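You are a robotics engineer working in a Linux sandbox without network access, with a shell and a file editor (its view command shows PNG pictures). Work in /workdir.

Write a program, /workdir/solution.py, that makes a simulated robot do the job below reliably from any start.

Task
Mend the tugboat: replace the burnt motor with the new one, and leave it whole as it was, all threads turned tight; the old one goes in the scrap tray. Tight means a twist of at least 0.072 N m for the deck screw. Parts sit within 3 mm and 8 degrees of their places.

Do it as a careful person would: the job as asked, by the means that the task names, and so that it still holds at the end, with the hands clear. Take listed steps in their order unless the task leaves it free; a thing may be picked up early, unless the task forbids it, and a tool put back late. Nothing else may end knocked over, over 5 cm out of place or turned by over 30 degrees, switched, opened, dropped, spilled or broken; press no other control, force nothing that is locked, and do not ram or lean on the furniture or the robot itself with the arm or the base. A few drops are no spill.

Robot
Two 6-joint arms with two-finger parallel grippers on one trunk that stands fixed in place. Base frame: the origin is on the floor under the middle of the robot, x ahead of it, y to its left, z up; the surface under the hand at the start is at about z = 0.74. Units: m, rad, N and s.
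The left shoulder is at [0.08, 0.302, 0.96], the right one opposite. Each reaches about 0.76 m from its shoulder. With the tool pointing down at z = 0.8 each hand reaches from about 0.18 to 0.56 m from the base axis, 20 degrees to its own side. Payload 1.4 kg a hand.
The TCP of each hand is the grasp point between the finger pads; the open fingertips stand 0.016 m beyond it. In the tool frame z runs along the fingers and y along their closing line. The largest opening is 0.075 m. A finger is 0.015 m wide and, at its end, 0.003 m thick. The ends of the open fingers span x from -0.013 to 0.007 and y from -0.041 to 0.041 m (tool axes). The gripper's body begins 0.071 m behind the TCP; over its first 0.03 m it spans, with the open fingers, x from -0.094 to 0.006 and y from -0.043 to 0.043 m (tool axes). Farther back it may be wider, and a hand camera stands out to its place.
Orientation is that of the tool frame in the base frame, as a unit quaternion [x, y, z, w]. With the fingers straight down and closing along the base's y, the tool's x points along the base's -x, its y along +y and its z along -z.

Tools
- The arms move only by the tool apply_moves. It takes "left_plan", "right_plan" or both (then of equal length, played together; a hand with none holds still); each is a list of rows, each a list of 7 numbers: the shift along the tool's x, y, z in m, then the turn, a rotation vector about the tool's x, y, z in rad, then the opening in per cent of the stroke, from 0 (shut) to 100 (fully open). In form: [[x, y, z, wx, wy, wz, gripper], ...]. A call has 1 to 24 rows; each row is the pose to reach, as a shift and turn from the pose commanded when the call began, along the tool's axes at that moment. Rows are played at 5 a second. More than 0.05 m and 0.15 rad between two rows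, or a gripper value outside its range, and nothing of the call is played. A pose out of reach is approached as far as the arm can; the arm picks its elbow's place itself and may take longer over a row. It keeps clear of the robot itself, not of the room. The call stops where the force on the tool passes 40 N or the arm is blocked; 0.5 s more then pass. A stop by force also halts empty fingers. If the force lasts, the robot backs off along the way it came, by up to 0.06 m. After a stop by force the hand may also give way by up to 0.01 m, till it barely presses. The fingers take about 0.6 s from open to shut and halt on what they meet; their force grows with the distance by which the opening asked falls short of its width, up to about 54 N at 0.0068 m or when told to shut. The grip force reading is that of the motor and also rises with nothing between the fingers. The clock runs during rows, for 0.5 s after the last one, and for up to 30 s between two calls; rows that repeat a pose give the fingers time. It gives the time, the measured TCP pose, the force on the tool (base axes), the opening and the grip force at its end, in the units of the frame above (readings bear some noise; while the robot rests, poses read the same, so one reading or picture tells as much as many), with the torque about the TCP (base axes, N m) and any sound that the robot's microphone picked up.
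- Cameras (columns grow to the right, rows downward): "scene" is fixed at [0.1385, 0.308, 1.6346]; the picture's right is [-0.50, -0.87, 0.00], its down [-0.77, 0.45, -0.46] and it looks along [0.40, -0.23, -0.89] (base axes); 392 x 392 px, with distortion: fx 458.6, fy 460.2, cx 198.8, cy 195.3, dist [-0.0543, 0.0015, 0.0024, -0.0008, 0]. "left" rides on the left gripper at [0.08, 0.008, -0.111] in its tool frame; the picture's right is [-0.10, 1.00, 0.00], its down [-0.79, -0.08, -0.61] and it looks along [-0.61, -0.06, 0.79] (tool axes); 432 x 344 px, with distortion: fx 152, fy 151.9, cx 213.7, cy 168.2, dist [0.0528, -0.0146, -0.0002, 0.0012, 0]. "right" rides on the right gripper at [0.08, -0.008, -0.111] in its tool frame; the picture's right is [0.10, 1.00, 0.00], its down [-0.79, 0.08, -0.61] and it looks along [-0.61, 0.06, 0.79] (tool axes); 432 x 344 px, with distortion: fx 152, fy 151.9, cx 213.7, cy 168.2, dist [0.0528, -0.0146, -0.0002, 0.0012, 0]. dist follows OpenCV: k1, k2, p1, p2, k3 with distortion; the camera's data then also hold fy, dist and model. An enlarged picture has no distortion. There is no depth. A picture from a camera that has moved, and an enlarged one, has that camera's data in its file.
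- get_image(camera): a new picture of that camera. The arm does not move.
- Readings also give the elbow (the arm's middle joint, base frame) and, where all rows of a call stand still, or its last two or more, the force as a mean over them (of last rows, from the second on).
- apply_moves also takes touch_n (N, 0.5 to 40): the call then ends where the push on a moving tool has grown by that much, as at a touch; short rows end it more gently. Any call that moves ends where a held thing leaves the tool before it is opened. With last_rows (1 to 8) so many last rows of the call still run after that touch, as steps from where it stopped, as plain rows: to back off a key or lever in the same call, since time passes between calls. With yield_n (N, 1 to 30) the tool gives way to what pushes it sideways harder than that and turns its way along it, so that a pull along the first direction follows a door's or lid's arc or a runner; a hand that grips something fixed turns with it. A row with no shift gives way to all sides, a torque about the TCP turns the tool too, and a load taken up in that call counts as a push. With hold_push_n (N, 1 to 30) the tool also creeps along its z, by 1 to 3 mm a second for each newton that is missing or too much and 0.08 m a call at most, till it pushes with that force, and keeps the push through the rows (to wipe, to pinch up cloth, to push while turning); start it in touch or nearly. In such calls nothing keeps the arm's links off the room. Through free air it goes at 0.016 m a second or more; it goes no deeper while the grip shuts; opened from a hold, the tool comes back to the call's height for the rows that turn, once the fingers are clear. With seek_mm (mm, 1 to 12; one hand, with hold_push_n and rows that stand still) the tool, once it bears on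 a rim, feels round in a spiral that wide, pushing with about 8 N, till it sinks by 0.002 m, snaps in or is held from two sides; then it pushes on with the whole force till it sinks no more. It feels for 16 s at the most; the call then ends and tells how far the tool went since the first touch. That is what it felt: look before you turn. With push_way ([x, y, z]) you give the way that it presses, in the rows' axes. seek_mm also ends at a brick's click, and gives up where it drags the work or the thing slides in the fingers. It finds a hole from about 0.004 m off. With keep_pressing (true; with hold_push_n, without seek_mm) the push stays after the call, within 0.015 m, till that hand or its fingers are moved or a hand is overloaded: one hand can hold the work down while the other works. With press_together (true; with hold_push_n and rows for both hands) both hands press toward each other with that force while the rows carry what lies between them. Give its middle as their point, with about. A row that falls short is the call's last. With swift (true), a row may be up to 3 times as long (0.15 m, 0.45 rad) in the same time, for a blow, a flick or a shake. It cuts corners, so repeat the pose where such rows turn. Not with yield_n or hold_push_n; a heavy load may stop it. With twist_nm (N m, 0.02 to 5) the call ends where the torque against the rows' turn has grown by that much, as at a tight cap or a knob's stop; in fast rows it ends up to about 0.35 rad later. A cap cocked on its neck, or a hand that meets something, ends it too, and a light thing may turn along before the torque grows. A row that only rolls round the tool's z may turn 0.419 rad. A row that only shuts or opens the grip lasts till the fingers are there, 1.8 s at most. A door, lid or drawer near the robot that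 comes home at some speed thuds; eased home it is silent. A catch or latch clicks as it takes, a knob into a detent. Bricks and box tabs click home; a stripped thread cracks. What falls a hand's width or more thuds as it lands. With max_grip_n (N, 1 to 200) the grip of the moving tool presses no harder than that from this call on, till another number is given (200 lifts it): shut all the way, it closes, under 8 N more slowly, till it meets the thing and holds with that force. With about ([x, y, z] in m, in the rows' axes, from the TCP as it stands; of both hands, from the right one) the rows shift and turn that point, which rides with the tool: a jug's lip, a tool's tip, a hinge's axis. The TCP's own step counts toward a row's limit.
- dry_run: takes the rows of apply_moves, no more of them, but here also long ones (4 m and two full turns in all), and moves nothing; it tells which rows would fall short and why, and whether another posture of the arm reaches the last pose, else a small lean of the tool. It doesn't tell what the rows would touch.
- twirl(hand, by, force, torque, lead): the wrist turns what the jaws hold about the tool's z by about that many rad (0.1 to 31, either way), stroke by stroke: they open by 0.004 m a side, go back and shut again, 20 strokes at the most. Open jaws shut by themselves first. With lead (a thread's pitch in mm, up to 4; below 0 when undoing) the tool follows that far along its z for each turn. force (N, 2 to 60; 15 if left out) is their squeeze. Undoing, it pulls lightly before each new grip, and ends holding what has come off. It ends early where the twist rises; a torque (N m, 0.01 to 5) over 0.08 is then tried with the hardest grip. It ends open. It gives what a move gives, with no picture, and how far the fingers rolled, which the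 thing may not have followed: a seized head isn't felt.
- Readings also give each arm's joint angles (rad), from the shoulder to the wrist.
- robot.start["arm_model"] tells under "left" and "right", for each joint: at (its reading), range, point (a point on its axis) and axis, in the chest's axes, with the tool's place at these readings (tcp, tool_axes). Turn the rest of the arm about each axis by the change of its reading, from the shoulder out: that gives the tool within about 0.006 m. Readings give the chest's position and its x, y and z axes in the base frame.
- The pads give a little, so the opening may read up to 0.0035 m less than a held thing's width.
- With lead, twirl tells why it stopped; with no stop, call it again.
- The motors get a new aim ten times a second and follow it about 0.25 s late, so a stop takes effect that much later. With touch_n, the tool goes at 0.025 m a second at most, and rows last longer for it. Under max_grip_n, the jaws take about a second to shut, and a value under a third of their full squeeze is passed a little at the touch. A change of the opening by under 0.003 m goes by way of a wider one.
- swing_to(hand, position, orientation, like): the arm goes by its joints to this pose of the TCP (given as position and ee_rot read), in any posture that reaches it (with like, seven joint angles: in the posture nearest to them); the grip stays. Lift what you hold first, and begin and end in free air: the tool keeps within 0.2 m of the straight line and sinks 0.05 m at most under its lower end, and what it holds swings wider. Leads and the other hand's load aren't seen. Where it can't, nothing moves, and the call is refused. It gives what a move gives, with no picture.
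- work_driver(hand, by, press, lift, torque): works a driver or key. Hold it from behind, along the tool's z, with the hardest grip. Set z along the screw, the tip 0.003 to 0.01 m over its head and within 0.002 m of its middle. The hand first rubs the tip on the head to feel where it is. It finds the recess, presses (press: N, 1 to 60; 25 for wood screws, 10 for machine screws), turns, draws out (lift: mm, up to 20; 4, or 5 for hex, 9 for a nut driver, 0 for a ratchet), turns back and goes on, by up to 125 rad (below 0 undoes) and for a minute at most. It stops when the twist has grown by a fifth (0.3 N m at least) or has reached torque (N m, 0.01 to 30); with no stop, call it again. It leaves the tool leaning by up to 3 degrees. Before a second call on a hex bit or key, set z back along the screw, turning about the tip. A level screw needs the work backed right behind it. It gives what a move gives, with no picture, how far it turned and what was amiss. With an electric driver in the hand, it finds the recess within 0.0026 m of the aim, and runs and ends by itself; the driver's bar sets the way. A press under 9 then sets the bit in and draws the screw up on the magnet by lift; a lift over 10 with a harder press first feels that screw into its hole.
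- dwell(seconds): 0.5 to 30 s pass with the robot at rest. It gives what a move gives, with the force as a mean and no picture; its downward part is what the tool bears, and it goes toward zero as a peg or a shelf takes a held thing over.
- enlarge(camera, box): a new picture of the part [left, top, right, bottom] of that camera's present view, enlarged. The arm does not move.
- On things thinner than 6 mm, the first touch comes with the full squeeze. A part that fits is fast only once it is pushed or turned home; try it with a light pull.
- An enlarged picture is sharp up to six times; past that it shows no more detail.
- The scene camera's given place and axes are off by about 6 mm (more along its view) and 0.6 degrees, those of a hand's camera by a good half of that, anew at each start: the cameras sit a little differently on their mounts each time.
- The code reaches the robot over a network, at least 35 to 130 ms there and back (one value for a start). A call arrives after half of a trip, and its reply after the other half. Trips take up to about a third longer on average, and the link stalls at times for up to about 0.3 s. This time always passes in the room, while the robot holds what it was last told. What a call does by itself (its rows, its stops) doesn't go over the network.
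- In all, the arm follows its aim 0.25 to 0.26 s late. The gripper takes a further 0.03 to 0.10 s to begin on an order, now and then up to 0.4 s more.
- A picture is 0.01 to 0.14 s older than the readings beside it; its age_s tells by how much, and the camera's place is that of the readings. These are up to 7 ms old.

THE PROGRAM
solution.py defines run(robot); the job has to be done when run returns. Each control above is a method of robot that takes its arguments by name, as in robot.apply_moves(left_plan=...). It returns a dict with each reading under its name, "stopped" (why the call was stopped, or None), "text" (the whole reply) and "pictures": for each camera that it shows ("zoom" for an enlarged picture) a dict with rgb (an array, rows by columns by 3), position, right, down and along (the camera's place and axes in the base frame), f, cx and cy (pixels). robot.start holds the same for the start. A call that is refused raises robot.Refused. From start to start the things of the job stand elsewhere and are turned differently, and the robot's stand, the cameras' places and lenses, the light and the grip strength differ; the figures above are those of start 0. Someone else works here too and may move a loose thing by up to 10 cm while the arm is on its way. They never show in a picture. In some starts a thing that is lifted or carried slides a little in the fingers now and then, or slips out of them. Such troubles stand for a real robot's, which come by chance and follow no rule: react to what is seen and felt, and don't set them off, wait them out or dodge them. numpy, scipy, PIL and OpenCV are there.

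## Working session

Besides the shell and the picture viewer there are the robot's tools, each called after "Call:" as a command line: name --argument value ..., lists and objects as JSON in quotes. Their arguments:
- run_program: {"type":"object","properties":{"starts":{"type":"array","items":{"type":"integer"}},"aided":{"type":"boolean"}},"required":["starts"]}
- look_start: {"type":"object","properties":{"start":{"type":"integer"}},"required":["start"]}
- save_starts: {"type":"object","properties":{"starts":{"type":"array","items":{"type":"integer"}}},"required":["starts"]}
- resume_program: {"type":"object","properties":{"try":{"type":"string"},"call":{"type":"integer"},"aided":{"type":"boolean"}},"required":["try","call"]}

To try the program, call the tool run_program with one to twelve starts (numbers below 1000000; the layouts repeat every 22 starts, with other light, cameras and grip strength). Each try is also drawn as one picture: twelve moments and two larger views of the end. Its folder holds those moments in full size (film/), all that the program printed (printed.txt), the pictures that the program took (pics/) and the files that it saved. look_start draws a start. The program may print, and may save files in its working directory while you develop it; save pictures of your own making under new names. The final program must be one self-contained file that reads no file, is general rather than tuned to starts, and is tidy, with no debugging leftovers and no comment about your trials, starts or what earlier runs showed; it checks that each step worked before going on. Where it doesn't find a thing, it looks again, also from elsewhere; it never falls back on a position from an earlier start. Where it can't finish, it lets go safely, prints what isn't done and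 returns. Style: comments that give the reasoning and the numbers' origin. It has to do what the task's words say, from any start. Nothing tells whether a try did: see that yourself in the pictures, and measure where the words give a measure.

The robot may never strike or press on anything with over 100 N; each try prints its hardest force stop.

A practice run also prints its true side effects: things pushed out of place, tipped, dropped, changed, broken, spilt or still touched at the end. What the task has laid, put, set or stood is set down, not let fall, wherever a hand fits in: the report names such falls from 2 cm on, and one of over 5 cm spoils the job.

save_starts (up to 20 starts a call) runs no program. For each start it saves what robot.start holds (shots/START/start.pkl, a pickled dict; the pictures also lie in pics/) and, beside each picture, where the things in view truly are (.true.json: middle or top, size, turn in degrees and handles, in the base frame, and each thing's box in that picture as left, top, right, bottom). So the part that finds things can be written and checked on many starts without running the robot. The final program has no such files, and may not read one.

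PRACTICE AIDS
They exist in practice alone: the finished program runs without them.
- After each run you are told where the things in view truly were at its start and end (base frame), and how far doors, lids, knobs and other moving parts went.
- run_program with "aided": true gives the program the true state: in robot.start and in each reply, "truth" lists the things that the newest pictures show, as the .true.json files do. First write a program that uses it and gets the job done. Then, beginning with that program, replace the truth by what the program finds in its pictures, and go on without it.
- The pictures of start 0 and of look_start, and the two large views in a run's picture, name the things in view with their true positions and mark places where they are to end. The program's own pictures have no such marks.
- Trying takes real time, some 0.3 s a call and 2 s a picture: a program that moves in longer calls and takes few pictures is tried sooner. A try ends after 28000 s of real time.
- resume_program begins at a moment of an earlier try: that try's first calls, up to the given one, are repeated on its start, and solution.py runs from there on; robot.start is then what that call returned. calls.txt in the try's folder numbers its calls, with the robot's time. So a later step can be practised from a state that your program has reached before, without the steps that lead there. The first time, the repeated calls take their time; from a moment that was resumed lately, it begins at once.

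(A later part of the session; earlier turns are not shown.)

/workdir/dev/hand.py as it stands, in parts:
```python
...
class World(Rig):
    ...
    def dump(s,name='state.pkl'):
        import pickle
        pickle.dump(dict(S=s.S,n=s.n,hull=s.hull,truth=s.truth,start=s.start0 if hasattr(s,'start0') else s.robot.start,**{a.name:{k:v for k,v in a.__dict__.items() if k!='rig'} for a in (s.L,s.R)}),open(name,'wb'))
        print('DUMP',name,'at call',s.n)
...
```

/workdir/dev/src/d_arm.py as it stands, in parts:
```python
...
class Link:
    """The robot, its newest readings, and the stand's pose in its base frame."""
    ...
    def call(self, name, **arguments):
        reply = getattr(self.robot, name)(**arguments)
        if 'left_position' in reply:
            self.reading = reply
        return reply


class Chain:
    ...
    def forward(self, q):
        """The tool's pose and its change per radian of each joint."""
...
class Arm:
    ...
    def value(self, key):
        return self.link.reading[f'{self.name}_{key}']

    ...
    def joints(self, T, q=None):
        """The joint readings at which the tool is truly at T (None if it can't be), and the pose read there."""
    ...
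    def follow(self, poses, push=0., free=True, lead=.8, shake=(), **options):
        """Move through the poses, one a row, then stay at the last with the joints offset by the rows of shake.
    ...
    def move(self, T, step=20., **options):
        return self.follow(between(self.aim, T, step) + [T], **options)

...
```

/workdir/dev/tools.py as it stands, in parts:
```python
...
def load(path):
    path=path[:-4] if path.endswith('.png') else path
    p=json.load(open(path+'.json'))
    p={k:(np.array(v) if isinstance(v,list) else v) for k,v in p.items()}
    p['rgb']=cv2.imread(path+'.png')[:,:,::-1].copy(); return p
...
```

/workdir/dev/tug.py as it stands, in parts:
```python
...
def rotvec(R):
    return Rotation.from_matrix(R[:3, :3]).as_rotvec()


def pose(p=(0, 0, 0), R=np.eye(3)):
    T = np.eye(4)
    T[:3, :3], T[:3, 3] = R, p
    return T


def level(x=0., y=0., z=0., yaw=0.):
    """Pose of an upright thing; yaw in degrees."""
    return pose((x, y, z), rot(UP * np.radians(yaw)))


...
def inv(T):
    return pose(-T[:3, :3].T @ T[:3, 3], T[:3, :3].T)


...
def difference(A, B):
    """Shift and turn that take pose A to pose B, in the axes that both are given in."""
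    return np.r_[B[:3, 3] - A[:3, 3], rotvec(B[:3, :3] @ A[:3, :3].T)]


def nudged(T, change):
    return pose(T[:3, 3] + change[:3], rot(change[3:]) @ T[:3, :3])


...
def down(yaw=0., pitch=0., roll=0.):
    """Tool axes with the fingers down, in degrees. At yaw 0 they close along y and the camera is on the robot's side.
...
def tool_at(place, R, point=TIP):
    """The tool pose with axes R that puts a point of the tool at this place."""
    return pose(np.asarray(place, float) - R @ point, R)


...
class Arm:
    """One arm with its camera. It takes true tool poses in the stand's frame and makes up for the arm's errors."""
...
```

```bash
cd /workdir/dev/src; cat e_bench.py f_parts.py g_job.py
```

```text
# ------------------------------------------------------------------------------------------------------------- bench

class Chart:
    """The table from above, in square cells: which have been seen, and which of those show the bare mat."""
    CELL = 3.
    PLACES = np.mgrid[-290:350:CELL, -480:380:CELL, 0:1][..., 0].transpose(1, 2, 0)

    def __init__(self):
        self.seen, self.bare = np.zeros((2, *self.PLACES.shape[:2]), bool)

    def cells(self, points):
        cells = np.round((points[..., :2] - self.PLACES[0, 0, :2]) / self.CELL).astype(int)
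        return tuple(np.moveaxis(cells.clip(0, np.array(self.seen.shape) - 1), -1, 0))

    def cover(self, corners, grow=0.):
        """The cells under a convex thing, grown by so many mm."""
        outline = cv2.convexHull(np.column_stack(self.cells(corners)[::-1]).astype('i4'))
        cells = cv2.fillConvexPoly(np.zeros(self.seen.shape, 'u1'), outline, 1)
        return self.distance(cells == 0) <= grow

    def distance(self, cells):
        """For each of these cells, how far the nearest other one is, in mm."""
        return self.CELL * cv2.distanceTransform(cells.astype('u1'), cv2.DIST_L2, 5).clip(0, 999)

    def add(self, view, known):
        """Enter what a view shows between the known bodies. Returns the cells in which it shows something else."""
        places = self.PLACES.reshape(-1, 3)
        shown = view.shows(places + .5 * UP, known, 4).reshape(self.seen.shape)
        shown &= unit(view.camera[:3, 3] - self.PLACES)[..., 2] > .4  # a flatter look smears things too much
        sample = shown & (self.bare | ~self.seen) & (np.linalg.norm(self.PLACES, axis=2) < 300)
        if sample.sum() < 200:
            return np.zeros_like(shown)
        colour = view.sample(view.pixels(self.PLACES))
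        tint = colour / (colour.sum(2, keepdims=True) + 1)  # a shadow leaves the tint as it is
        other = np.linalg.norm(tint - np.median(tint[sample], axis=0), axis=2) > .05
        other = cv2.medianBlur(other.astype('u1'), 3) > 0
        self.seen |= shown
        self.bare[shown] = ~other[shown]
        return shown & other

    def spots(self, cells, width, count):
        """The places where a patch of about this width stands out most from its surroundings."""
        core, round_it = (cv2.GaussianBlur(cells.astype('f4'), (0, 0), width / self.CELL * k) for k in (.3, .8))
        merit = core - 1.5 * round_it
        peaks = (merit == cv2.dilate(merit, np.ones((int(width / self.CELL) | 1,) * 2, 'u1'))) & (merit > .08)
        return self.PLACES[peaks][np.argsort(-merit[peaks])][:count]


class Bench:
    """What is known of the things on the table, how to find them, and how to move among them."""
    RESTS = {'left': ((270, 430, 980), 30), 'right': ((260, -300, 980), 0)}  # base frame; out of the other arm's way
    HULL_PLAY = (1, 1, .2, .002, .002, .015)  # in the stand's chocks
    ON_TABLE = (8, 8, .7, .01, .01, .2)

    def __init__(self, robot):
        self.link = Link(robot)
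        self.left, self.right = Arm(self.link, 'left'), Arm(self.link, 'right')
        self.scene, self.chart = Lens(self.link, 'scene'), Chart()
        self.hull = None  # its pose, once the stand is found
        self.fitted = {'wheelhouse', 'deck', 'clip', 'burnt motor'}
        self.loose = {}  # poses of the things that lie on the table
        self.out = {self.left, self.right}  # arms that are neither at rest nor holding the boat

    def boat(self):
        closed = 'deck' in self.fitted
        parts = sorted(self.fitted & {'deck', 'wheelhouse'} if closed else self.fitted)
        return Body(CLOSED_HULL if closed else OPEN_HULL, self.hull, self.HULL_PLAY,
                    [(SHAPES[name], HOME[name]) for name in parts])

    def known(self, without=()):
        fixed = [] if self.hull is None else [Body(STAND, np.eye(4)), self.boat()]
        return fixed + [Body(SHAPES[name], T) for name, T in self.loose.items() if name not in without]

    def screens(self, camera_arm=None):
        """What of the robot may stand in a camera's way."""
        return [body for arm in (self.left, self.right) if arm is not camera_arm
                for body in (*arm.screens(), arm.limbs())]

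    def look(self, arm):
        """Measure the hand's pose against the stand and the boat. Returns whether that worked."""
        stand, boat = self.known()[:2]
        view = arm.shoot(np.r_[STAND.corners, gunwale(60)], 6 + 2 * arm.unsure, self.screens(arm))
        if arm.learn(view, [stand, boat]):
            self.hull = boat.T
            return True
        return False

    # Moving

    def heights(self, without=()):
        """How high the things on the table may reach, for each cell of the chart."""
        bare, heights = self.chart.bare.copy(), np.zeros(self.chart.bare.shape)
        for body in self.known():
            bare |= self.chart.cover(apply(body.T, body.shape.corners), 15)
        for body in self.known(without):
            for shape, T in body.riders:
                for solid in shape.solids:
                    corners = apply(body.T @ T, solid.corners)
                    heights = np.maximum(heights, corners[:, 2].max() * self.chart.cover(corners, 3))
        # Other things count as tall as the screwdriver's handle; behind the boat they may rise like the leaflet.
        leaflet = 2.7 * self.chart.distance(~bare) * (self.chart.PLACES[..., 0] > 60)
        other = ~bare & (self.chart.seen | (leaflet > 0))
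        return np.maximum(heights, cv2.dilate(other * leaflet.clip(34, 280), np.ones((3, 3))))

    def clearance(self, T, points, heights):
        points = apply(T, points)
        return (points[:, 2] - heights[self.chart.cells(points)]).min()

    def travel(self, arm, goal, opening=None):
        """Go to a pose by the joints, as low as clears everything, so that a part that slips out does not fall far."""
        for other in self.out - {arm}:
            self.rest(other)
        self.out.add(arm)
        self.swing(arm, goal, opening)

    def swing(self, arm, goal, opening=None):
        arm.opening = arm.opening if opening is None else opening
        start, end = arm.planned, arm.joints(goal)[0]
        if arm.chain.margin(end) < 0:
            raise Failed(f'the {arm.name} arm does not reach')
        heights, points = self.heights(), arm.outline()
        needed = min(14, *(self.clearance(T, points, heights) - 2 for T in (arm.aim, goal)))
        s = np.linspace(0, 1, 60)[:, None]
        for lift in (0, .04, .08, .12, .17, .23, .3, .4, .5):  # rad at the shoulder, taken back at the wrist
            path = start + (end - start) * (s if lift == 0 else ((s - .12) / .76).clip(0, 1))
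            path += lift * (np.minimum(s, 1 - s) / .18).clip(0, 1) * [0, -1, 0, 1, 0, 0]
            poses = [arm.pose_at(q) for q in path.clip(*(arm.chain.range + [.01, -.01]).T)]
            if min(self.clearance(T, points, heights) for T in poses) > needed:
                break
        else:
            raise Failed(f'there is no clear way for the {arm.name} hand')
        rows = [arm.aim]
        for T, following in zip(poses, poses[1:]):
            if (np.array(miss(rows[-1], following)) > ((16, 5) if arm.load else (30, 7))).any():
                rows.append(T)
        if 'cut short' in arm.follow(rows[1:] + [goal] * 2) and miss(arm.true, goal)[0] > 30:
            raise Failed(f'the {arm.name} arm was stopped on its way')

    def rest(self, arm):
        place, yaw = self.RESTS[arm.name]
        self.out.discard(arm)
        self.swing(arm, inv(self.link.stand) @ pose(place, down(yaw)))

    # Finding

    def scene_view(self):
        """The table in the scene camera, whose pose is corrected by the stand where that shows."""
        expected, screens = inv(self.link.stand) @ self.scene.pose, self.screens()
        if self.hull is not None and not self.scene.checked:
            bodies = self.known()[:2]
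            view = self.scene.shoot(expected, STAND.corners, 40, screens)
            view.swing_camera(bodies, 25 * view.f / np.linalg.norm(expected[:3, 3]))
            view.fit(bodies, np.diag([6, 6, 6, .01, .01, .01]) ** 2, expected=expected)
            if bodies[0].share > .6:
                expected, self.scene.pose, self.scene.checked = view.camera, self.link.stand @ view.camera, True
        return self.scene.shoot(expected, box((-260, 260), (-400, 300), (0,)), 0, screens)

    def lookout(self, arm, place):
        """A pose from which the hand's camera sees this place just short of the fingertips, from 260 mm above it."""
        way = np.asarray(place, float) - apply(inv(self.link.stand), arm.chain.points[0])[:2]
        for pitch in (25, 15, 35, 5, 45, 55):
            ray = np.r_[unit(way) * np.tan(np.radians(pitch + 15)), -1]
            axes = down(np.degrees(np.arctan2(way[1], way[0])), pitch)
            T = tool_at(np.r_[place, 0] - 260 * ray, axes, arm.eye[:3, 3])
            if arm.margin(T) > .05 and (self.hull is None or self.clearance(T, arm.outline(), self.heights()) > 15):
                return T
        return None

    def views(self):
        """Wide views of the table and the lenses that took them: first those for which no arm has to move."""
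        for arm in self.out:
            yield arm.lens, arm.shoot(screens=self.screens(arm))
        yield self.scene, self.scene_view()
        for arm, place in ((self.left, (-110, 60)), (self.left, (110, 60)),
                           (self.right, (-110, -200)), (self.right, (110, -200))):
            T = self.lookout(arm, place)
            if T is not None:
                self.travel(arm, T)
                if self.hull is not None:
                    self.look(arm)
                yield arm.lens, arm.shoot(screens=self.screens(arm))
        for arm in list(self.out):
            self.rest(arm)
        yield self.scene, self.scene_view()

    def match(self, lens, camera, screens, body, reach, yaws, known):
        """Fit a body that lies within reach mm of its pose. Returns whether it is there."""
        corners = apply(body.T, body.shape.corners)
        if len(yaws) > 9:  # it may be turned any way
            radius = np.linalg.norm(body.shape.corners[:, :2], axis=1).max()
            corners = post(*body.T[:2, 3], radius, 0, corners[:, 2].max())
        view = lens.shoot(camera, corners, reach + 4, [*screens, *known])
        view.place_body(body, reach, yaws)
        view.fit([body], spans=(6, 4, 3, 2))
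        return body.share > .55 and body.seen > .4 * len(body.edges(camera[:3, 3]))

    def search(self, body, width, without=()):
        """Try a body on each unexplained patch of about its width, in one view after another."""
        height = body.T[2, 3]
        for lens, view in self.views():
            known = self.known(without)
            for place in self.chart.spots(self.chart.add(view, known), width, 4):
                body.T = level(*view.on_level(view.pixels(place), 10)[:2], height)
                if self.match(lens, view.camera, view.screens, body, 8 + .35 * width, range(0, 360, 8), known):
                    return True
        return False

    def find(self, name):
        self.loose.pop(name, None)
        shape = SHAPES[name]
        body = Body(shape, level(z=-shape.corners[:, 2].min()), self.ON_TABLE)
        if not self.search(body, np.sqrt(np.ptp(shape.corners[:, :2], axis=0).prod())):
            raise Failed(f'the {name} is not to be seen standing on the table')
        self.loose[name] = body.T

    def find_stand(self):
        body = Body(STAND, np.eye(4), self.ON_TABLE,
                    [(CLOSED_HULL, np.eye(4)), (DECK, HOME['deck']), (WHEELHOUSE, HOME['wheelhouse'])])
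        if not self.search(body, 130):
            raise Failed('the boat is not to be seen')
        found = level(*body.T[:2, 3], 0, heading(body.T))
        self.link.stand, self.hull, self.chart = self.link.stand @ found, np.eye(4), Chart()
        for arm in (self.left, self.right):
            arm.aim = inv(found) @ arm.aim

    def survey(self):
        """Chart the table round the stand, looking from more places while over a tenth of it is unseen."""
        near = self.chart.cover(box((-200, 200), (-300, 240), (0,))) & ~self.chart.cover(STAND.corners, 45)
        for _, view in self.views():
            self.chart.add(view, self.known())
            if self.chart.seen[near].mean() > .9:
                break

# ------------------------------------------------------------------------------------------------- handling the parts

class Grip:
    """How a part is held: the fingertips' place on it, its width there, the opening, the force and the hand's axes."""

    def __init__(self, place, width, opening, force, axes):
        self.width, self.opening, self.force = width, opening, force
        self.poses = [tool_at(place, down(*a)) for a in axes]  # of the tool, in the part's frame


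MOTOR_GRIP = Grip((0, 0, -4), 20, 32, 25, [(90, 0), (90, -10), *((-90, pitch) for pitch in (10, 20, 30))])
GRIPS = {'wheelhouse': Grip((0, -10, 17), 39, 54, 30, [(90, -20), (90, -10), (90, -30), (-90, 20)]),
         'deck': Grip((*FUNNEL, 23), 20, 36, 30, [(0, 20), (0, 30)]),
         'clip': Grip((0, 0, 9), 26, 35, 20, [(90, 0), (90, -10), (-90, 15)]),
         'new motor': MOTOR_GRIP, 'burnt motor': MOTOR_GRIP}


def backed(T, distance):
    """The tool pose drawn back along its fingers."""
    return T @ pose((0, 0, -distance))


class Handler(Bench):
    """Takes parts off the boat, lays them down, picks them up and puts them on."""

    def aim_at(self, arm, goal):
        """Come to rest at a pose near the boat that may depend on what the looks show."""
        for _ in range(4):
            arm.settle(goal())
            seen = self.look(arm)
            if seen and np.linalg.norm(apply(arm.true, TIP) - apply(goal(), TIP)) < 1.2:
                return
        if not seen:
            raise Failed(f'the {arm.name} hand does not make out the boat')

    def hold_boat(self, place):
        """Press the right hand's shut fingertips on the boat, leaning far over to leave room for the left hand."""
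        arm = self.right
        choices = [tool_at(apply(self.hull, place), down(yaw, lean) @ rot(UP * np.pi / 2))
                   for yaw, lean in ((60, 55), (50, 55), (70, 55), (60, 62), (60, 48))]
        T = next((T for T in choices if arm.margin(T, raised(T, 45)) > .05), None)
        if T is None:
            raise Failed('the right hand does not reach the boat')
        self.out.discard(arm)
        self.swing(arm, backed(raised(T, 35), 25), 0)
        self.look(arm)
        arm.move(raised(T, 15), 10)
        self.look(arm)
        self.aim_at(arm, lambda: raised(T, 10))
        arm.move(raised(T, -2), 3, free=False)
        arm.press(8)
        arm.press(18, 8)

    def release_boat(self):
        arm = self.right
        arm.press(0, 18)
        arm.move(raised(arm.aim, 15), 5)
        arm.move(backed(raised(arm.aim, 25), 25), 10)
        self.rest(arm)

    def close_on(self, arm, name, where):
        """Shut the fingers on a part that stands at this pose. Returns whether they hold it."""
        grip = GRIPS[name]
        arm.jaws(0, grip.force)
        if abs(arm.gap - grip.width) > 3.5:
            arm.jaws(grip.opening)
            return False
        arm.load = name, inv(arm.true) @ where
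        return True

    def check_load(self, arm, spread=(2, 2, 2, .03, .03, .06)):
        """Measure how the part sits in the fingers. Returns whether it is still there."""
        name, T = arm.load
        body = Body(SHAPES[name], T, spread)
        view = arm.lens.shoot(arm.eye, apply(T, body.shape.corners), 10, [Body(hand_shape(arm.gap), np.eye(4))])
        view.fit([body], spans=(14, 9, 6, 4, 3, 2))
        if abs(arm.gap - GRIPS[name].width) > 3.5:
            arm.load = None
        elif body.share > .4:
            arm.load = name, body.T
        return arm.load is not None

    def take_off(self, name, hold=None):
        """Pull a part straight up off the boat with the left hand."""
        arm, grip = self.left, GRIPS[name]
        G = next((G for G in grip.poses if arm.margin(HOME[name] @ G, raised(HOME[name] @ G, 40)) > .03), None)
        if G is None:
            raise Failed(f'the left hand does not reach the {name}')

        def goal(height=0):
            return raised(self.hull @ HOME[name] @ G, height)
        self.travel(arm, goal(45), grip.opening)
        self.look(arm)
        if hold:
            self.hold_boat(hold)
        self.aim_at(arm, lambda: goal(24))
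        arm.move(goal(), 5, free=False)
        self.look(arm)
        if not self.close_on(arm, name, self.hull @ HOME[name]):
            raise Failed(f'the fingers did not get hold of the {name}')
        self.fitted.remove(name)
        if hold:
            for force in (8, 12, 16, 20):
                if 'pop' in arm.press(-force, 4 - force):
                    break
            else:
                raise Failed(f'the {name} does not come off')
        arm.move(goal(14), 3, free=False)
        arm.move(goal(36), 6, free=False)
        self.check_load(arm)
        if hold:
            self.release_boat()
        self.look(arm)

    def parking(self, arm, name, turns=(0, 20, -20, 45, -45, 90, -90)):
        """Poses on the bare mat at which the hand can set its load down, the nearest to the boat first."""
        shape, G, heights = SHAPES[name], inv(arm.load[1]), self.heights()
        free = self.chart.bare.copy()
        for body in self.known():
            free &= ~self.chart.cover(apply(body.T, body.shape.corners), 0 if body.shape is STAND else 22)
        room = self.chart.distance(free)
        points = np.r_[shape.corners, box((-18, 0, 18), (-18, 0, 18), (0,)) + G[:3, 3]]
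        spots = [(np.hypot(x + 40, y - 40) + abs(turn), x, y, turn)
                 for x, y, turn in product(range(-190, 150, 12), range(-220, 250, 12), turns)]
        for _, x, y, turn in sorted(spots):
            T = level(x, y, -shape.corners[:, 2].min(), turn)
            if (room[self.chart.cells(apply(T, points))].min() > 14
                    and self.clearance(raised(T @ G, 1), arm.outline(), heights) > -3
                    and arm.margin(T @ G, raised(T @ G, 40)) > .08):
                yield T

    def lay_down(self, arm, T):
        """Lower the load from just above until it stands at T, let go and rise."""
        name, G = arm.load[0], inv(arm.load[1])
        arm.move(raised(T @ G, 8), 6)
        arm.move(raised(T @ G, 0), 2, free=False)
        for _ in range(5):
            before = arm.true[2, 3]
            arm.press(5, 5)
            if before - arm.true[2, 3] < .4:
                break
        self.loose[name], arm.load = level(*(arm.true @ inv(G))[:2, 3], T[2, 3], heading(arm.true @ inv(G))), None
        arm.jaws(GRIPS[name].opening)
        arm.move(raised(arm.aim, 10), 4)
        arm.move(raised(arm.aim, 30), 10)

    def park(self, arm):
        name, chosen = arm.load[0], None
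        for _ in range(5):
            T = next(self.parking(arm, name), None)
            if T is None:
                raise Failed(f'there is no room to put the {name} down')
            if chosen is not None and miss(T, chosen)[0] < 30:
                break
            chosen = T
            self.travel(arm, raised(T @ inv(arm.load[1]), 35))
            self.look(arm)
            self.chart.add(arm.shoot(screens=self.screens(arm)), self.known())
        arm.move(raised(T @ inv(arm.load[1]), 35))
        self.lay_down(arm, T)

# ------------------------------------------------------------------------------------------------------------ the job

class Job(Handler):
    SCREW_PITCH = 20  # degrees of lean that keep the fingers' slanted backs off the funnel
    SCREW_OPENING = 20  # clear of the 8 mm head and of the deck's rim, 15 mm from the aft screw
    SCREW_POINT = TIP + (3, 0, 0)  # of the leaning fingertips, the part that comes lowest

    def begin(self):
        for arm in (self.right, self.left):
            self.rest(arm)
        self.find_stand()
        for arm in (self.right, self.left):
            arm.calibrate()
        self.survey()
        for name in ('scrap tray', 'new motor'):
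            self.find(name)

    def on_screw(self, screw, yaw, z):
        return tool_at(apply(self.hull, (*SCREWS[screw], z)), down(yaw, self.SCREW_PITCH), self.SCREW_POINT)

    def stroke_range(self, screw):
        """The yaws between which the left hand can turn about a screw, at most 150 degrees apart."""
        good = [yaw for yaw in range(-120, 91, 5) if self.left.margin(self.on_screw(screw, yaw, 56)) > .1]
        runs = np.split(good, np.flatnonzero(np.diff(good) > 5) + 1)
        best = max(runs, key=len)
        if len(best) < 13:
            raise Failed(f'the left hand cannot turn the {screw} screw')
        spare = max(0, np.ptp(best) - 150) / 2
        return best[0] + spare, best[-1] - spare

    def arc(self, screw, start, end, z, step=8.):
        return [self.on_screw(screw, yaw, z) for yaw in np.linspace(start, end, 1 + int(np.ceil(abs(end - start) / step)))[1:]]

    def stroke(self, screw, start, end, z, force, push):
        """From above the screw: go down round its head, grip, turn while pressing down, and let go.

        Returns the angle by which the fingers turned while they held it.
        """
        arm = self.left
        arm.follow([self.on_screw(screw, start, z + dz) for dz in (6, 3, 1, 0, 0)], free=False)
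        arm.jaws(0, force)
        before, turned = arm.true, 0
        self.note('shut', screw)
        if arm.gap > 6:
            z = min(z + 1, apply(before, self.SCREW_POINT)[2])
            arm.follow(self.arc(screw, start, end, z), push, free=False)
            turned = np.degrees(difference(before, arm.true)[5])
            self.note('turned', screw, turned)
        arm.jaws(self.SCREW_OPENING)
        return turned

    def hop(self, screw, start, end):
        """Lift the open fingers clear of the head and turn them back."""
        poses = [self.on_screw(screw, start, z) for z in (58, 64, 66)] + self.arc(screw, start, end, 66, 19)
        self.left.follow(poses + [self.on_screw(screw, end, 63)], swift=True)

    def undo(self, screw):
        arm = self.left
        start, end = self.stroke_range(screw)
        self.travel(arm, self.on_screw(screw, end, 95), self.SCREW_OPENING)
        self.look(arm)
        arm.move(self.on_screw(screw, end, 68), 10)
        self.look(arm)
        turned, yaw = 0, end
        for count in range(20):
            self.hop(screw, yaw, start)
            if count % 4 == 0 or turned > 1500:
                self.look(arm)
            yaw = min(end, start + 1900 - turned + 10)
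            turned += self.stroke(screw, start, yaw, 53, 25, 5)
            self.note('total', turned)
            if turned > 1900:
                break
        arm.move(raised(arm.aim, 14), 4)

    def note(self, *a):
        pass

    def steps(self):
        return [('find the boat, the tray and the new motor', self.begin),
                ('take the wheelhouse off', lambda: (self.take_off('wheelhouse', (0, -57, 52)), self.park(self.left))),
                ('undo the aft screw', lambda: self.undo('aft')),
                ('undo the fore screw', lambda: self.undo('fore')),
                ('take the deck off', lambda: (self.take_off('deck'), self.park(self.left))),
                ]
```

```bash
cd /workdir/dev; cat devrun.py dbg.py offline.py plan_test.py build.sh mont.py
```

```text
"""development wrapper: logs, overlays, snapshots"""
from dbg import *
import traceback, os
TIMES=[]
class Spy:
    def __init__(s,robot,n=0): s.r=robot; s.start=robot.start; s.n=n; s.truth={}; s.Refused=robot.Refused; s.note(robot.start); s.pics=0
    def note(s,r):
        T=r.get('truth') or []
        for name in {t['name'] for t in T if 'centre' in t}: s.truth[name]=[dict(t,at=s.n) for t in T if t['name']==name and 'centre' in t]
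    def __getattr__(s,name):
        f=getattr(s.r,name)
        def g(**k):
            t=time.time(); r=f(**k); s.note(r); TIMES.append((name,len(k.get('left_plan') or k.get('right_plan') or ()),time.time()-t,r.get('clock'),list(r.get('pictures') or ())))
            s.pics+=name in('enlarge','get_image'); s.n+=1
            for l in r['text'].split('\n'):
                if any(w in l for w in ('heard','out of reach','would meet','stopped','left the')): print(f'   #{s.n} ! {l[:200]}')
            return r
        return g
J=None; K=[0]; DEPTH=[0]
def spy(): return J.link.robot
def origin():
    p=J.link.stand[:2,3]; return np.r_[np.round((p-[15,26])/50)*50+[15,26],740]
DATA=[]
def rec(s,r,*a,**k): DATA.append((s.name,s.chain,s.command,s.read,s.q,s.value('force'),s.value('torque'),k.get('free',True)))
def where(*names):
    for n,ts in spy().truth.items():
        if any(x in n for x in names):
            for t in sorted(ts,key=lambda t:t['centre'][1]):
                print(f"   T@{t['at']}",n,1000*np.array(t['centre'])-origin(),'yaw',t['yaw'],'tilt',t['tilt'],np.array(t['foot_top_z'])*1000-740)
def state(arm,tag=''):
    print(f'   #{spy().n} {tag} {arm.name} tip',apply(arm.true,TIP),'off',fmt(difference(arm.aim,arm.true)),'F',np.array(arm.value('force')),'M',np.round(arm.value('torque'),2).tolist(),'gap %.1f ff %.1f'%(arm.gap,arm.value('finger_force')))
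def hook(cls,name,after):
    f=getattr(cls,name)
    def g(s,*a,**k):
        r=f(s,*a,**k); after(s,r,*a,**k); return r
    setattr(cls,name,g)
def trace(cls,*names):
    for name in names:
        if not hasattr(cls,name): continue
        def mk(f,name):
            def g(s,*a,**k):
                print(f'#{spy().n} '+'.'*DEPTH[0]+name,*[x.name if isinstance(x,Arm) else fT(x) if np.shape(x)==(4,4) else x for x in a if not callable(x)])
                DEPTH[0]+=1
                try: return f(s,*a,**k)
                finally: DEPTH[0]-=1
            return g
        setattr(cls,name,mk(getattr(cls,name),name))
def onfit(v,r,bodies,*a,**k):
    K[0]+=1; txt=' '.join(f'{b.matched}/{b.seen}' for b in bodies)
    cv2.imwrite(f'v{K[0]:03d}.jpg',draw(v,bodies,1.5,f'v{K[0]} #{spy().n} {txt}')[:,:,::-1],[1,88])
    pickle.dump((v.rgb,v.f,v.centre,v.camera,[b.T for b in bodies]),open(f'v{K[0]:03d}.pkl','wb'))
    print(f'      v{K[0]} {txt} cam',fmt(r[0]),'body',fT(bodies[-1].T))
OUT=sys.stdout
def say(*a): print(*a,file=OUT); print(*a)
def install():
    sys.stdout=open('log.txt','w',buffering=1)
    hook(View,'fit',onfit); hook(Arm,'press',lambda s,r,*a,**k: state(s,f'press{a}'))
    hook(Arm,'calibrate',lambda s,r: print('   eye',s.name,s.eye[:3,3]))
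    hook(Arm,'jaws',lambda s,r,*a,**k: state(s,'jaws'))
    hook(Arm,'move',lambda s,r,*a,**k: state(s,'move'))
    hook(Arm,'settle',lambda s,r,*a,**k: state(s,'settle'))
    trace(Job,'travel','rest','find','find_stand','survey','hold_boat','release_boat','take_off','park','lay_down','pick_up','put_on','undo','tighten','check_load','scrap','fetch')
    Job.note=lambda s,*a: (print('   NOTE',*a),where('deck screw')) if a[0]=='total' else state(s.left,str(a))
def snapshot(tag):
    r=J.link.robot; J.link.robot=None
    pickle.dump((J,r.n,r.truth),open(f'snap_{tag}.pkl','wb')); J.link.robot=r
    say(f'SNAP {tag} at call {r.n} pics {r.pics} clock',J.link.reading.get('clock'))
def start(robot):
    global J
    install(); J=Job(Spy(robot)); return J
def resume(robot,run,tag):
    global J
    install(); J,n,truth=pickle.load(open(f'/workdir/runs/{run}/snap_{tag}.pkl','rb')); J.link.robot=Spy(robot,n); J.link.robot.truth=truth
    return J
def steps(first=0,last=99):
    try:
        for k,(text,f) in enumerate(J.steps()):
            if first<=k<=last:
                print('=====',k,text); f(); snapshot(k)
                where('hull','deck','wheelhouse','motor','clip','scrap')
        return True
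    except Exception as e: traceback.print_exc(file=sys.stdout); say('FAIL',repr(e)); snapshot('fail')
    finally: chartpic(); pickle.dump(TIMES,open('times.pkl','wb'))
def chartpic():
    h=J.heights(); save(cv2.resize(np.dstack([np.clip(h*2.5,0,255),J.chart.bare*120,~J.chart.seen*150]).astype('u1')[::-1,::-1],None,fx=2,fy=2,interpolation=0),'chart.png')
import sys; sys.path.insert(0,'/workdir/dev')
import tug, numpy as np, cv2, pickle, time, copy
from tug import *
np.set_printoptions(precision=1, suppress=True, linewidth=170)
def draw(v,bodies,s=2,text=''):
    im=cv2.resize(v.rgb,None,fx=s,fy=s,interpolation=cv2.INTER_CUBIC)
    for b in bodies:
        P,goal,n,w=v.matches(b,bodies,2); u=v.pixels(apply(b.T,P))
        for x,g in zip(u,(w>0)&(np.abs(((goal-u)*n).sum(1))<1.5)):
            cv2.circle(im,tuple(int(round(16*((a+.5)*s-.5))) for a in x),14,(0,255,255) if g else (255,0,0),-1,cv2.LINE_AA,4)
    cv2.putText(im,text,(4,im.shape[0]-6),0,.5,(255,0,255),1,cv2.LINE_AA)
    return im
def fmt(e): return '(%.1f %.1f %.1f | %.1f %.1f %.1f)'%(*e[:3],*np.degrees(e[3:]))
def fT(T): return fmt(difference(np.eye(4),T))
def tile(ims,cols):
    h=max(i.shape[0] for i in ims);w=max(i.shape[1] for i in ims);rows=(len(ims)+cols-1)//cols
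    W=np.zeros((h*rows,w*cols,3),np.uint8)
    for k,i in enumerate(ims): W[h*(k//cols):h*(k//cols)+i.shape[0],w*(k%cols):w*(k%cols)+i.shape[1]]=i
    return W
def save(im,name='/workdir/dev/a.png'): cv2.imwrite(name,np.ascontiguousarray(im[:,:,::-1]))
"""fake robot from a saved start: enlarge is emulated by resampling the start picture"""
import sys,pickle,json; sys.path.insert(0,'/workdir/dev')
import numpy as np, cv2
class Fake:
    def __init__(s,n):
        s.start=pickle.load(open(f'/workdir/shots/{n}/start.pkl','rb')); s.truth={}; s.n=0
        for c in ('scene','left','right'):
            for t in json.load(open(f'/workdir/shots/{n}/pics/000_{c}.true.json'))['things']:
                if 'centre' in t: s.truth[t['name']]=t
    def enlarge(s,camera,box):
        s.n+=1
        p=s.start['pictures'][camera]; h,w=p['rgb'].shape[:2]; k=w/(box[2]-box[0])
        K=np.array([[p['f'],0,p['cx']],[0,p['fy'],p['cy']],[0,0,1]]); N=np.array([[p['f']*k,0,(p['cx']-box[0])*k],[0,p['f']*k,(p['cy']-box[1])*k],[0,0,1]])
        m=cv2.initUndistortRectifyMap(K,p['dist'],None,N,(w,h),cv2.CV_32FC1)
        return {'pictures':{'zoom':dict(rgb=cv2.remap(p['rgb'],*m,cv2.INTER_CUBIC),f=N[0,0],cx=N[0,2],cy=N[1,2])}}

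import tug
from tug import *
class Kin(Fake):
    """perfect arms, no physics"""
    class Refused(Exception): pass
    def __init__(s,n):
        super().__init__(n); s.r=dict(s.start); s.rows=0; s.log=[]
        s.chain={a:Chain(s.start['arm_model'][a],pose((0,0,960))) for a in('left','right')}
    def apply_moves(s,left_plan=None,right_plan=None,**k):
        r=dict(s.r,text='',stopped=None)
        for a,plan in(('left',left_plan),('right',right_plan)):
            if plan is None: continue
            assert 1<=len(plan)<=24; s.rows+=len(plan)+3
            T0=pose(1000*np.array(r[a+'_position']),Rotation.from_quat(r[a+'_ee_rot']).as_matrix()); q=np.array(r[a+'_joint angles'])[Chain.USED]; P=T0
            for row in plan:
                T=T0@pose(1000*np.array(row[:3]),rot(row[3:6])); m=miss(P,T); P=T
                assert m[0]<58 and m[1]<11,m
                q2=s.chain[a].solve(T,q)
                if q2 is None: r['text']='out of reach'; print('OUT OF REACH'); break
                q=q2
            r[a+'_position']=T[:3,3]/1000; r[a+'_ee_rot']=Rotation.from_matrix(T[:3,:3]).as_quat(); r[a+'_joint angles']=np.insert(q,2,0); r[a+'_finger_gap']=row[6]*.00075
        s.r=r; return r
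def stub(J,f):
    """replace the vision by the truth"""
    b=1000*np.array(f.truth['tugboat hull']['centre'][:2])
    def place(n,z):
        t=f.truth[n]; return level(*(1000*np.array(t['centre'][:2])-b),z,t['yaw']-90)
    def find_stand():
        old=J.link.stand; J.link.stand=level(*b,740); J.hull=np.eye(4)
        for a in(J.left,J.right): a.aim=inv(J.link.stand)@old@a.aim
    def survey():
        c=J.chart; c.seen[:]=True; c.bare[:]=True
        c.bare&=~c.cover(apply(place('cross screwdriver',0),box((-17,17),(-102,102),(0,))),5)
        c.bare&=~c.cover(box((75,145),(159,249),(0,)),3)
        c.bare&=~c.cover(box((max(190,place('new motor',0)[0,3]+35),400),(-230,230),(0,)))
    def find(n):
        if n=='new motor' and n not in J.loose: J.loose[n]=place(n,7.5)@level(0,-6,0)
        if n=='scrap tray': J.loose[n]=place(n,0)@level(yaw=90)
    J.find_stand,J.survey,J.find=find_stand,survey,find
    J.look=lambda *a,**k:True
    J.locate=lambda *a,**k:True
    J.check_load=lambda *a,**k:True
    J.chart.add=lambda *a:None
    for a in(J.left,J.right):
        a.calibrate=lambda:None; a.shoot=lambda *a,**k:None
    def close_on(arm,name,where):
        arm.jaws(GRIPS[name].width); arm.load=name,inv(arm.true)@where; return True
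    J.close_on=close_on
from dbg import *
from offline import *
import traceback
from multiprocessing import Pool
def one(S):
    f=Kin(S); J=Job(f); stub(J,f); t=time.time(); out=f'{S}: '
    J.undo=J.tighten=lambda s: J.notes.append(J.stroke_range(s))
    J.notes=[]
    ld=J.lay_down
    def lay(arm,T,*a,**k): J.notes.append(f'{arm.name[0]}:{arm.load[0][:5]}({T[0,3]:.0f},{T[1,3]:.0f},{heading(T):.0f})'); return ld(arm,T,*a,**k)
    J.lay_down=lay
    try:
        for text,g in J.steps(): g()
    except Exception as e: out+=f'FAIL at {text}: {e!r} '+(traceback.format_exc() if not isinstance(e,Failed) else '')
    return out+' '.join(str(n if isinstance(n,str) else [int(x) for x in n]) for n in J.notes)+f' rows {f.rows} {time.time()-t:.0f}s'
if __name__=='__main__':
    for r in Pool(4).imap(one,[int(a) for a in sys.argv[1:]] or range(22)): print(r)
#!/bin/bash
cd /workdir/dev; cat src/[a-z]_*.py > tug.py; python3 -m pyflakes tug.py 2>/dev/null; awk 'length>120{print "long line " NR}' tug.py
import sys
from PIL import Image, ImageDraw
def mont(files,out,cols=4,scale=1.0):
    ims=[Image.open(f).convert('RGB') for f in files]
    ims=[i.resize((int(i.width*scale),int(i.height*scale)),Image.LANCZOS) if scale!=1 else i for i in ims]
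    w=max(i.width for i in ims);h=max(i.height for i in ims)
    rows=(len(ims)+cols-1)//cols
    W=Image.new('RGB',(w*cols,h*rows))
    for k,i in enumerate(ims):
        W.paste(i,(w*(k%cols),h*(k//cols)))
        ImageDraw.Draw(W).text((w*(k%cols)+3,h*(k//cols)+3),'/'.join(files[k].split('/')[-3::2]),fill=(255,0,255))
    W.save(out)
if __name__=='__main__':
    mont(sys.argv[4:],sys.argv[1],int(sys.argv[2]),float(sys.argv[3]))
```

```bash
cd /workdir/runs; ls 026_start0 026_start3 026_start6 026_start16; tail -40 026_start0/log.txt
```

```text
026_start0:
calls.txt
chart.png
film
film.png
log.txt
pics
printed.txt
snap_0.pkl
snap_fail.pkl
solution.py
times.pkl
v001.jpg
v001.pkl
v002.jpg
v002.pkl
v003.jpg
v003.pkl
v004.jpg
v004.pkl
v005.jpg
v005.pkl
v006.jpg
v006.pkl
v007.jpg
v007.pkl
v008.jpg
v008.pkl
v009.jpg
v009.pkl
v010.jpg
v010.pkl
v011.jpg
v011.pkl
v012.jpg
v012.pkl
v013.jpg
v013.pkl
v014.jpg
v014.pkl
v015.jpg
v015.pkl
v016.jpg
v016.pkl
v017.jpg
v017.pkl
v018.jpg
v018.pkl

026_start16:
calls.txt
chart.png
film
film.png
log.txt
pics
printed.txt
snap_fail.pkl
solution.py
times.pkl
v001.jpg
v001.pkl
v002.jpg
v002.pkl
v003.jpg
v003.pkl
v004.jpg
v004.pkl
v005.jpg
v005.pkl
v006.jpg
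v006.pkl
v007.jpg
v007.pkl
v008.jpg
v008.pkl
v009.jpg
v009.pkl
v010.jpg
v010.pkl
v011.jpg
v011.pkl
v012.jpg
v012.pkl
v013.jpg
v013.pkl
v014.jpg
v014.pkl
v015.jpg
v015.pkl
v016.jpg
v016.pkl
v017.jpg
v017.pkl
v018.jpg
v018.pkl
v019.jpg
v019.pkl
v020.jpg
v020.pkl
v021.jpg
v021.pkl

026_start3:
calls.txt
chart.png
film
film.png
log.txt
pics
printed.txt
snap_0.pkl
snap_1.pkl
snap_2.pkl
snap_3.pkl
snap_fail.pkl
solution.py
times.pkl
v001.jpg
v001.pkl
v002.jpg
v002.pkl
v003.jpg
v003.pkl
v004.jpg
v004.pkl
v005.jpg
v005.pkl
v006.jpg
v006.pkl
v007.jpg
v007.pkl
v008.jpg
v008.pkl
v009.jpg
v009.pkl
v010.jpg
v010.pkl
v011.jpg
v011.pkl
v012.jpg
v012.pkl
v013.jpg
v013.pkl
v014.jpg
v014.pkl
v015.jpg
v015.pkl
v016.jpg
v016.pkl
v017.jpg
v017.pkl
v018.jpg
v018.pkl
v019.jpg
v019.pkl
v020.jpg
v020.pkl
v021.jpg
v021.pkl
v022.jpg
v022.pkl
v023.jpg
v023.pkl
v024.jpg
v024.pkl
v025.jpg
v025.pkl
v026.jpg
v026.pkl
v027.jpg
v027.pkl
v028.jpg
v028.pkl
v029.jpg
v029.pkl
v030.jpg
v030.pkl
v031.jpg
v031.pkl
v032.jpg
v032.pkl
v033.jpg
v033.pkl
v034.jpg
v034.pkl

026_start6:
calls.txt
chart.png
film
film.png
log.txt
pics
printed.txt
snap_0.pkl
snap_1.pkl
snap_2.pkl
snap_3.pkl
snap_4.pkl
solution.py
times.pkl
v001.jpg
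v001.pkl
v002.jpg
v002.pkl
v003.jpg
v003.pkl
v004.jpg
v004.pkl
v005.jpg
v005.pkl
v006.jpg
v006.pkl
v007.jpg
v007.pkl
v008.jpg
v008.pkl
v009.jpg
v009.pkl
v010.jpg
v010.pkl
v011.jpg
v011.pkl
v012.jpg
v012.pkl
v013.jpg
v013.pkl
v014.jpg
v014.pkl
v015.jpg
v015.pkl
v016.jpg
v016.pkl
v017.jpg
v017.pkl
v018.jpg
v018.pkl
v019.jpg
v019.pkl
v020.jpg
v020.pkl
v021.jpg
v021.pkl
v022.jpg
v022.pkl
v023.jpg
v023.pkl
v024.jpg
v024.pkl
v025.jpg
v025.pkl
v026.jpg
v026.pkl
v027.jpg
v027.pkl
v028.jpg
v028.pkl
v029.jpg
v029.pkl
v030.jpg
v030.pkl
v031.jpg
v031.pkl
v032.jpg
v032.pkl
v033.jpg
v033.pkl
v034.jpg
v034.pkl
v035.jpg
v035.pkl
v036.jpg
v036.pkl
v037.jpg
v037.pkl
v038.jpg
v038.pkl
v039.jpg
v039.pkl
v040.jpg
v040.pkl
v041.jpg
v041.pkl
v042.jpg
v042.pkl
v043.jpg
v043.pkl
   #31 move right tip [ -0.8 -55.3  67.8] off (-0.9 1.3 0.8 | 0.2 0.2 -0.1) F [-4.4 -4.9  3.9] M [-0.02, 0.16, -0.01] gap 0.0 ff 36.9
      v12 127/136 182/196 cam (1.2 -0.8 -0.1 | 0.2 0.4 -0.1) body (-0.4 -0.4 0.0 | -0.1 -0.0 -0.4)
   #36 settle right tip [  0.1 -55.8  62.5] off (0.1 0.7 0.4 | 0.2 0.2 0.3) F [-1.9 -2.3 -0.7] M [0.0, -0.07, 0.0] gap 0.0 ff 38.0
      v13 128/136 178/195 cam (-0.7 0.2 -1.2 | -0.1 0.1 0.1) body (-0.3 -0.9 0.1 | -0.1 -0.0 -0.4)
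   #41 settle right tip [ -0.8 -59.1  62.2] off (-0.9 -2.5 0.3 | -0.3 0.2 0.1) F [-2.2 -1.9 -0.5] M [-0.05, 0.0, -0.01] gap 0.0 ff 37.5
      v14 126/135 179/195 cam (-0.3 0.2 0.0 | 0.0 0.0 0.0) body (-0.3 -1.0 0.1 | -0.1 -0.1 -0.4)
   #44 settle right tip [  0.2 -56.2  61.1] off (0.2 0.4 -0.9 | 0.0 -0.0 0.0) F [-3.  -2.8  0.6] M [0.02, 0.0, 0.03] gap 0.0 ff 37.2
      v15 126/135 179/195 cam (-0.0 0.2 -0.0 | -0.0 -0.0 0.0) body (-0.3 -1.1 0.1 | -0.1 -0.1 -0.4)
   #46 move right tip [  2.4 -54.5  53.2] off (2.3 2.1 3.0 | 0.4 -0.4 -0.1) F [-2.9 -2.6  4.1] M [-0.12, 0.03, -0.03] gap 0.0 ff 36.9
   #47 press(8,) right tip [  1.3 -56.1  50.6] off (1.2 0.5 -2.6 | 0.0 -0.2 -0.0) F [2.1 3.5 3.4] M [-0.02, 0.03, -0.04] gap 0.0 ff 37.4
   #48 press(18, 8) right tip [ -1.4 -54.   46.1] off (-1.2 2.4 -4.6 | 0.6 0.3 1.0) F [-4.1 -8.9 20.8] M [0.11, -0.05, -0.01] gap 0.0 ff 37.7
   #52 settle left tip [ -1.9 -32.2  90.6] off (-1.3 0.7 -1.5 | -0.0 -0.1 0.3) F [-0.3  0.6 -0.2] M [-0.03, 0.03, 0.03] gap 54.1 ff 0.1
      v16 59/66 166/172 cam (-0.8 -1.7 -0.3 | 0.2 -0.1 0.1) body (1.2 0.2 0.1 | -0.1 -0.0 0.5)
   #57 settle left tip [ -0.3 -31.1  90.6] off (-1.7 0.5 -1.5 | 0.1 0.6 0.1) F [ 4.4 -0.7 -0.5] M [0.03, 0.03, -0.01] gap 54.1 ff 0.1
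      v17 58/63 168/172 cam (0.4 0.3 -0.0 | -0.0 -0.1 0.0) body (1.3 -0.1 0.1 | -0.1 -0.0 0.7)
   #62 settle left tip [  0.8 -32.2  92.7] off (-0.9 -0.4 0.5 | 0.2 -0.1 -0.2) F [-4.  -0.1 -0.4] M [0.0, 0.0, 0.04] gap 54.1 ff 0.1
      v18 52/67 171/173 cam (-0.1 -0.1 0.2 | -0.0 -0.0 -0.0) body (1.2 -0.1 0.1 | -0.1 -0.0 1.0)
Traceback (most recent call last):
  File "/workdir/dev/devrun.py", line 79, in steps
    print('=====',k,text); f(); snapshot(k)
                           ~^^
  File "/workdir/dev/tug.py", line 1225, in <lambda>
    ('take the wheelhouse off', lambda: (self.take_off('wheelhouse', (0, -57, 52)), self.park(self.left))),
                                         ~~~~~~~~~~~~~^^^^^^^^^^^^^^^^^^^^^^^^^^^^
  File "/workdir/dev/devrun.py", line 44, in g
    try: return f(s,*a,**k)
                ~^^^^^^^^^^
  File "/workdir/dev/tug.py", line 1079, in take_off
    self.aim_at(arm, lambda: goal(24))
    ~~~~~~~~~~~^^^^^^^^^^^^^^^^^^^^^^^
  File "/workdir/dev/tug.py", line 1012, in aim_at
    arm.settle(goal())
    ~~~~~~~~~~^^^^^^^^
  File "/workdir/dev/devrun.py", line 35, in g
    r=f(s,*a,**k); after(s,r,*a,**k); return r
  File "/workdir/dev/tug.py", line 664, in settle
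    raise Failed(f'the {self.name} hand does not come to rest where it should')
tug.Failed: the left hand does not come to rest where it should
FAIL Failed('the left hand does not come to rest where it should')
SNAP fail at call 67 pics 28 clock 143.4
```

```bash
cd /workdir/runs; sed -n 48,70p 026_start0/calls.txt | cut -c1-260; echo; tail -42 026_start3/log.txt | cut -c1-220; tail -8 026_start3/calls.txt | cut -c1-260
```

```text
48 81.0 s apply_moves
49 85.0 s apply_moves
50 88.8 s apply_moves
51 92.6 s apply_moves
52 96.5 s apply_moves
53 96.5 s enlarge
54 100.7 s apply_moves
55 104.5 s apply_moves
56 108.3 s apply_moves
57 112.1 s apply_moves
58 112.2 s enlarge
59 116.4 s apply_moves
60 120.2 s apply_moves
61 124.0 s apply_moves
62 127.8 s apply_moves
63 127.9 s enlarge
64 132.0 s apply_moves
65 135.8 s apply_moves
66 139.6 s apply_moves
67 143.4 s apply_moves

      v33 58/59 140/144 cam (0.0 -0.5 0.3 | -0.1 0.0 -0.0) body (-0.6 0.3 -0.1 | 0.0 -0.0 -0.6)
   #226 jaws left tip [ -8.6 -38.6  54.4] off (-1.7 -1.2 0.5 | 0.1 0.3 -0.9) F [-10.6   6.1   2.8] M [0.0, -0.1, -0.02] gap 7.8 ff 35.9
   #226 ('shut', 'fore') left tip [ -8.6 -38.6  54.4] off (-1.7 -1.2 0.5 | 0.1 0.3 -0.9) F [-10.6   6.1   2.8] M [0.0, -0.1, -0.02] gap 7.8 ff 35.9
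   #227 ('turned', 'fore', np.float64(125.25849600299021)) left tip [ -6.9 -36.1  53.9] off (-3.4 -2.0 -0.3 | -0.5 1.1 -2.3) F [-7.8  8.   5.4] M [-0.09, -0.08, -0.07] gap 7.8 ff 35.1
   #228 jaws left tip [ -6.5 -37.5  54. ] off (-3.0 -3.5 -0.2 | -0.6 0.8 -0.6) F [-8.4  7.5  4.6] M [-0.09, -0.02, -0.02] gap 19.8 ff 0.2
   NOTE total 1908.6225733423316
   T@227 deck screw [ -7. -35.  53.] yaw 32.0 tilt 0 [48. 59.]
   #229 move left tip [ -5.8 -36.   67.9] off (-2.4 -2.0 -0.3 | -0.6 0.4 -0.4) F [ 1.7 -2.6 -3.5] M [-0.14, 0.02, 0.0] gap 19.8 ff 0.1
SNAP 3 at call 229 pics 42 clock 497.4
   T@228 new motor [ 124. -273.    8.] yaw 83.0 tilt 0 [ 0. 15.]
   T@228 tugboat hull [-1.  1. 35.] yaw -90.0 tilt 0 [ 8. 63.]
   T@228 scrap tray [  -8. -246.   12.] yaw 42.0 tilt 0 [ 0. 25.]
   T@228 boat deck [-1.  1. 65.] yaw -91.0 tilt 0 [44. 86.]
   T@228 wheelhouse [-96.  46.  16.] yaw -90.0 tilt 0 [ 0. 33.]
   T@228 deck screw [ -7. -35.  53.] yaw 32.0 tilt 0 [48. 59.]
===== 4 take the deck off
#229 take_off deck
#229 .travel left (-5.7 22.3 126.5 | 0.8 160.0 -0.1) 36
      v34 126/141 186/188 cam (0.2 -0.6 0.7 | -0.1 -0.2 0.4) body (-0.9 1.5 -0.1 | 0.0 -0.0 -0.8)
Traceback (most recent call last):
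  File "/workdir/dev/devrun.py", line 79, in steps
    print('=====',k,text); f(); snapshot(k)
                           ~^^
  File "/workdir/dev/tug.py", line 1228, in <lambda>
    ('take the deck off', lambda: (self.take_off('deck'), self.park(self.left))),
                                   ~~~~~~~~~~~~~^^^^^^^^
  File "/workdir/dev/devrun.py", line 44, in g
    try: return f(s,*a,**k)
                ~^^^^^^^^^^
  File "/workdir/dev/tug.py", line 1079, in take_off
    self.aim_at(arm, lambda: goal(24))
    ~~~~~~~~~~~^^^^^^^^^^^^^^^^^^^^^^^
  File "/workdir/dev/tug.py", line 1012, in aim_at
    arm.settle(goal())
    ~~~~~~~~~~^^^^^^^^
  File "/workdir/dev/devrun.py", line 35, in g
    r=f(s,*a,**k); after(s,r,*a,**k); return r
  File "/workdir/dev/tug.py", line 664, in settle
    raise Failed(f'the {self.name} hand does not come to rest where it should')
tug.Failed: the left hand does not come to rest where it should
FAIL Failed('the left hand does not come to rest where it should')
SNAP fail at call 235 pics 43 clock 515.3
228 495.8 s apply_moves
229 497.4 s apply_moves
230 499.1 s apply_moves
231 499.2 s enlarge
232 503.8 s apply_moves
233 507.6 s apply_moves
234 511.5 s apply_moves
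235 515.3 s apply_moves
```

```bash
cd /workdir/runs; python3 -c "
import pickle,numpy as np
T=pickle.load(open('026_start6/times.pkl','rb'))
import collections
d=collections.defaultdict(list)
prev=0
for n,r,t,c,p in T:
    d[(n,tuple(p))].append((r,t,(c-prev) if c else 0)); prev=c or prev
for k,v in d.items():
    v=np.array(v); print(k,len(v),v.sum(0),v.mean(0))
for x in T[100:125]: print(x)
"
```

```text
('apply_moves', ()) 205 [1789.          757.24674058  567.2       ] [8.72682927 3.69388654 2.76682927]
('enlarge', ('zoom',)) 54 [ 0.         34.04785013  0.        ] [0.         0.63051574 0.        ]
('apply_moves', 5, 3.1709585189819336, 200.6, [])
('apply_moves', 3, 4.824269533157349, 202.4, [])
('apply_moves', 20, 11.203881740570068, 207.1, [])
('apply_moves', 2, 3.183377981185913, 209.1, [])
('apply_moves', 12, 1.8258616924285889, 212.2, [])
('enlarge', 0, 0.583864688873291, None, ['zoom'])
('apply_moves', 5, 2.556119680404663, 214.3, [])
('apply_moves', 3, 5.695601224899292, 216.3, [])
('apply_moves', 19, 10.579115867614746, 220.8, [])
('apply_moves', 2, 4.161174058914185, 222.4, [])
('apply_moves', 12, 2.9973342418670654, 225.5, [])
('apply_moves', 5, 1.51359224319458, 227.2, [])
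('apply_moves', 3, 4.2914159297943115, 229.0, [])
('apply_moves', 20, 11.400095224380493, 233.7, [])
('apply_moves', 2, 3.604429006576538, 235.3, [])
('apply_moves', 12, 3.400470018386841, 238.4, [])
('apply_moves', 5, 2.683605909347534, 240.1, [])
('apply_moves', 3, 4.823710680007935, 241.9, [])
('apply_moves', 20, 11.236185550689697, 246.5, [])
('apply_moves', 2, 2.675231695175171, 248.4, [])
('apply_moves', 12, 2.233922243118286, 251.6, [])
('apply_moves', 5, 1.6427052021026611, 253.3, [])
('apply_moves', 3, 5.649432420730591, 255.1, [])
('apply_moves', 20, 9.590636253356934, 259.7, [])
('apply_moves', 2, 2.7939016819000244, 261.8, [])
```

```bash
cd /workdir; cat > solution.py <<'EOF'
import sys; sys.path.insert(0,'/workdir/dev')
from dbg import *
def run(robot):
    L=Link(robot); L.stand=level(465,100,740); a=Arm(L,'left'); r=Arm(L,'right')
    r.move(inv(L.stand)@pose((260,-300,980),down(0)),30)
    out=[]
    def send(T,n=1):
        S=inv(a.command)@T
        L.call('apply_moves',left_plan=[[*(S[:3,3]/1000).tolist(),*rotvec(S).tolist(),50.]]*n); a.command=T
    for place,ax in (((0,-50,110),(0,20)),((-40,40,110),(90,-20)),((50,70,110),(90,0))):
        T=tool_at(place,down(*ax)); a.opening=37.5
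        a.move(T,25,free=False)
        q0,read=a.joints(T,a.planned); J=a.chain.forward(q0)[1]; Ji=np.linalg.inv(J)
        seq=np.r_[3,np.arange(2.5,-3.1,-.5),np.arange(-2.5,3.1,.5)]
        for s in seq:
            off=s*a.LAG*[1,1,-1,1,1,1]
            send(nudged(read,J@off))
            e=Ji@difference(read,a.read); tq=J.T@np.r_[a.value('force'),1000*np.array(a.value('torque'))]/1000
            out.append((place,'ramp',s,off,e,a.q-q0,tq))
        for k in range(5):
            shake = [a.LAG * [1, 1, -1, 1, 1, 1] * size for size in np.repeat([2.2, -1.9, 1.5, -1.1, 0], 3)]
            a.follow([T],shake=shake,free=False)
            e=Ji@difference(read,a.read); tq=J.T@np.r_[a.value('force'),1000*np.array(a.value('torque'))]/1000
            out.append((place,'dither',k,0*off,e,a.q-q0,tq))
    pickle.dump(out,open('fr.pkl','wb'))
EOF
```

```text
(no output)
```

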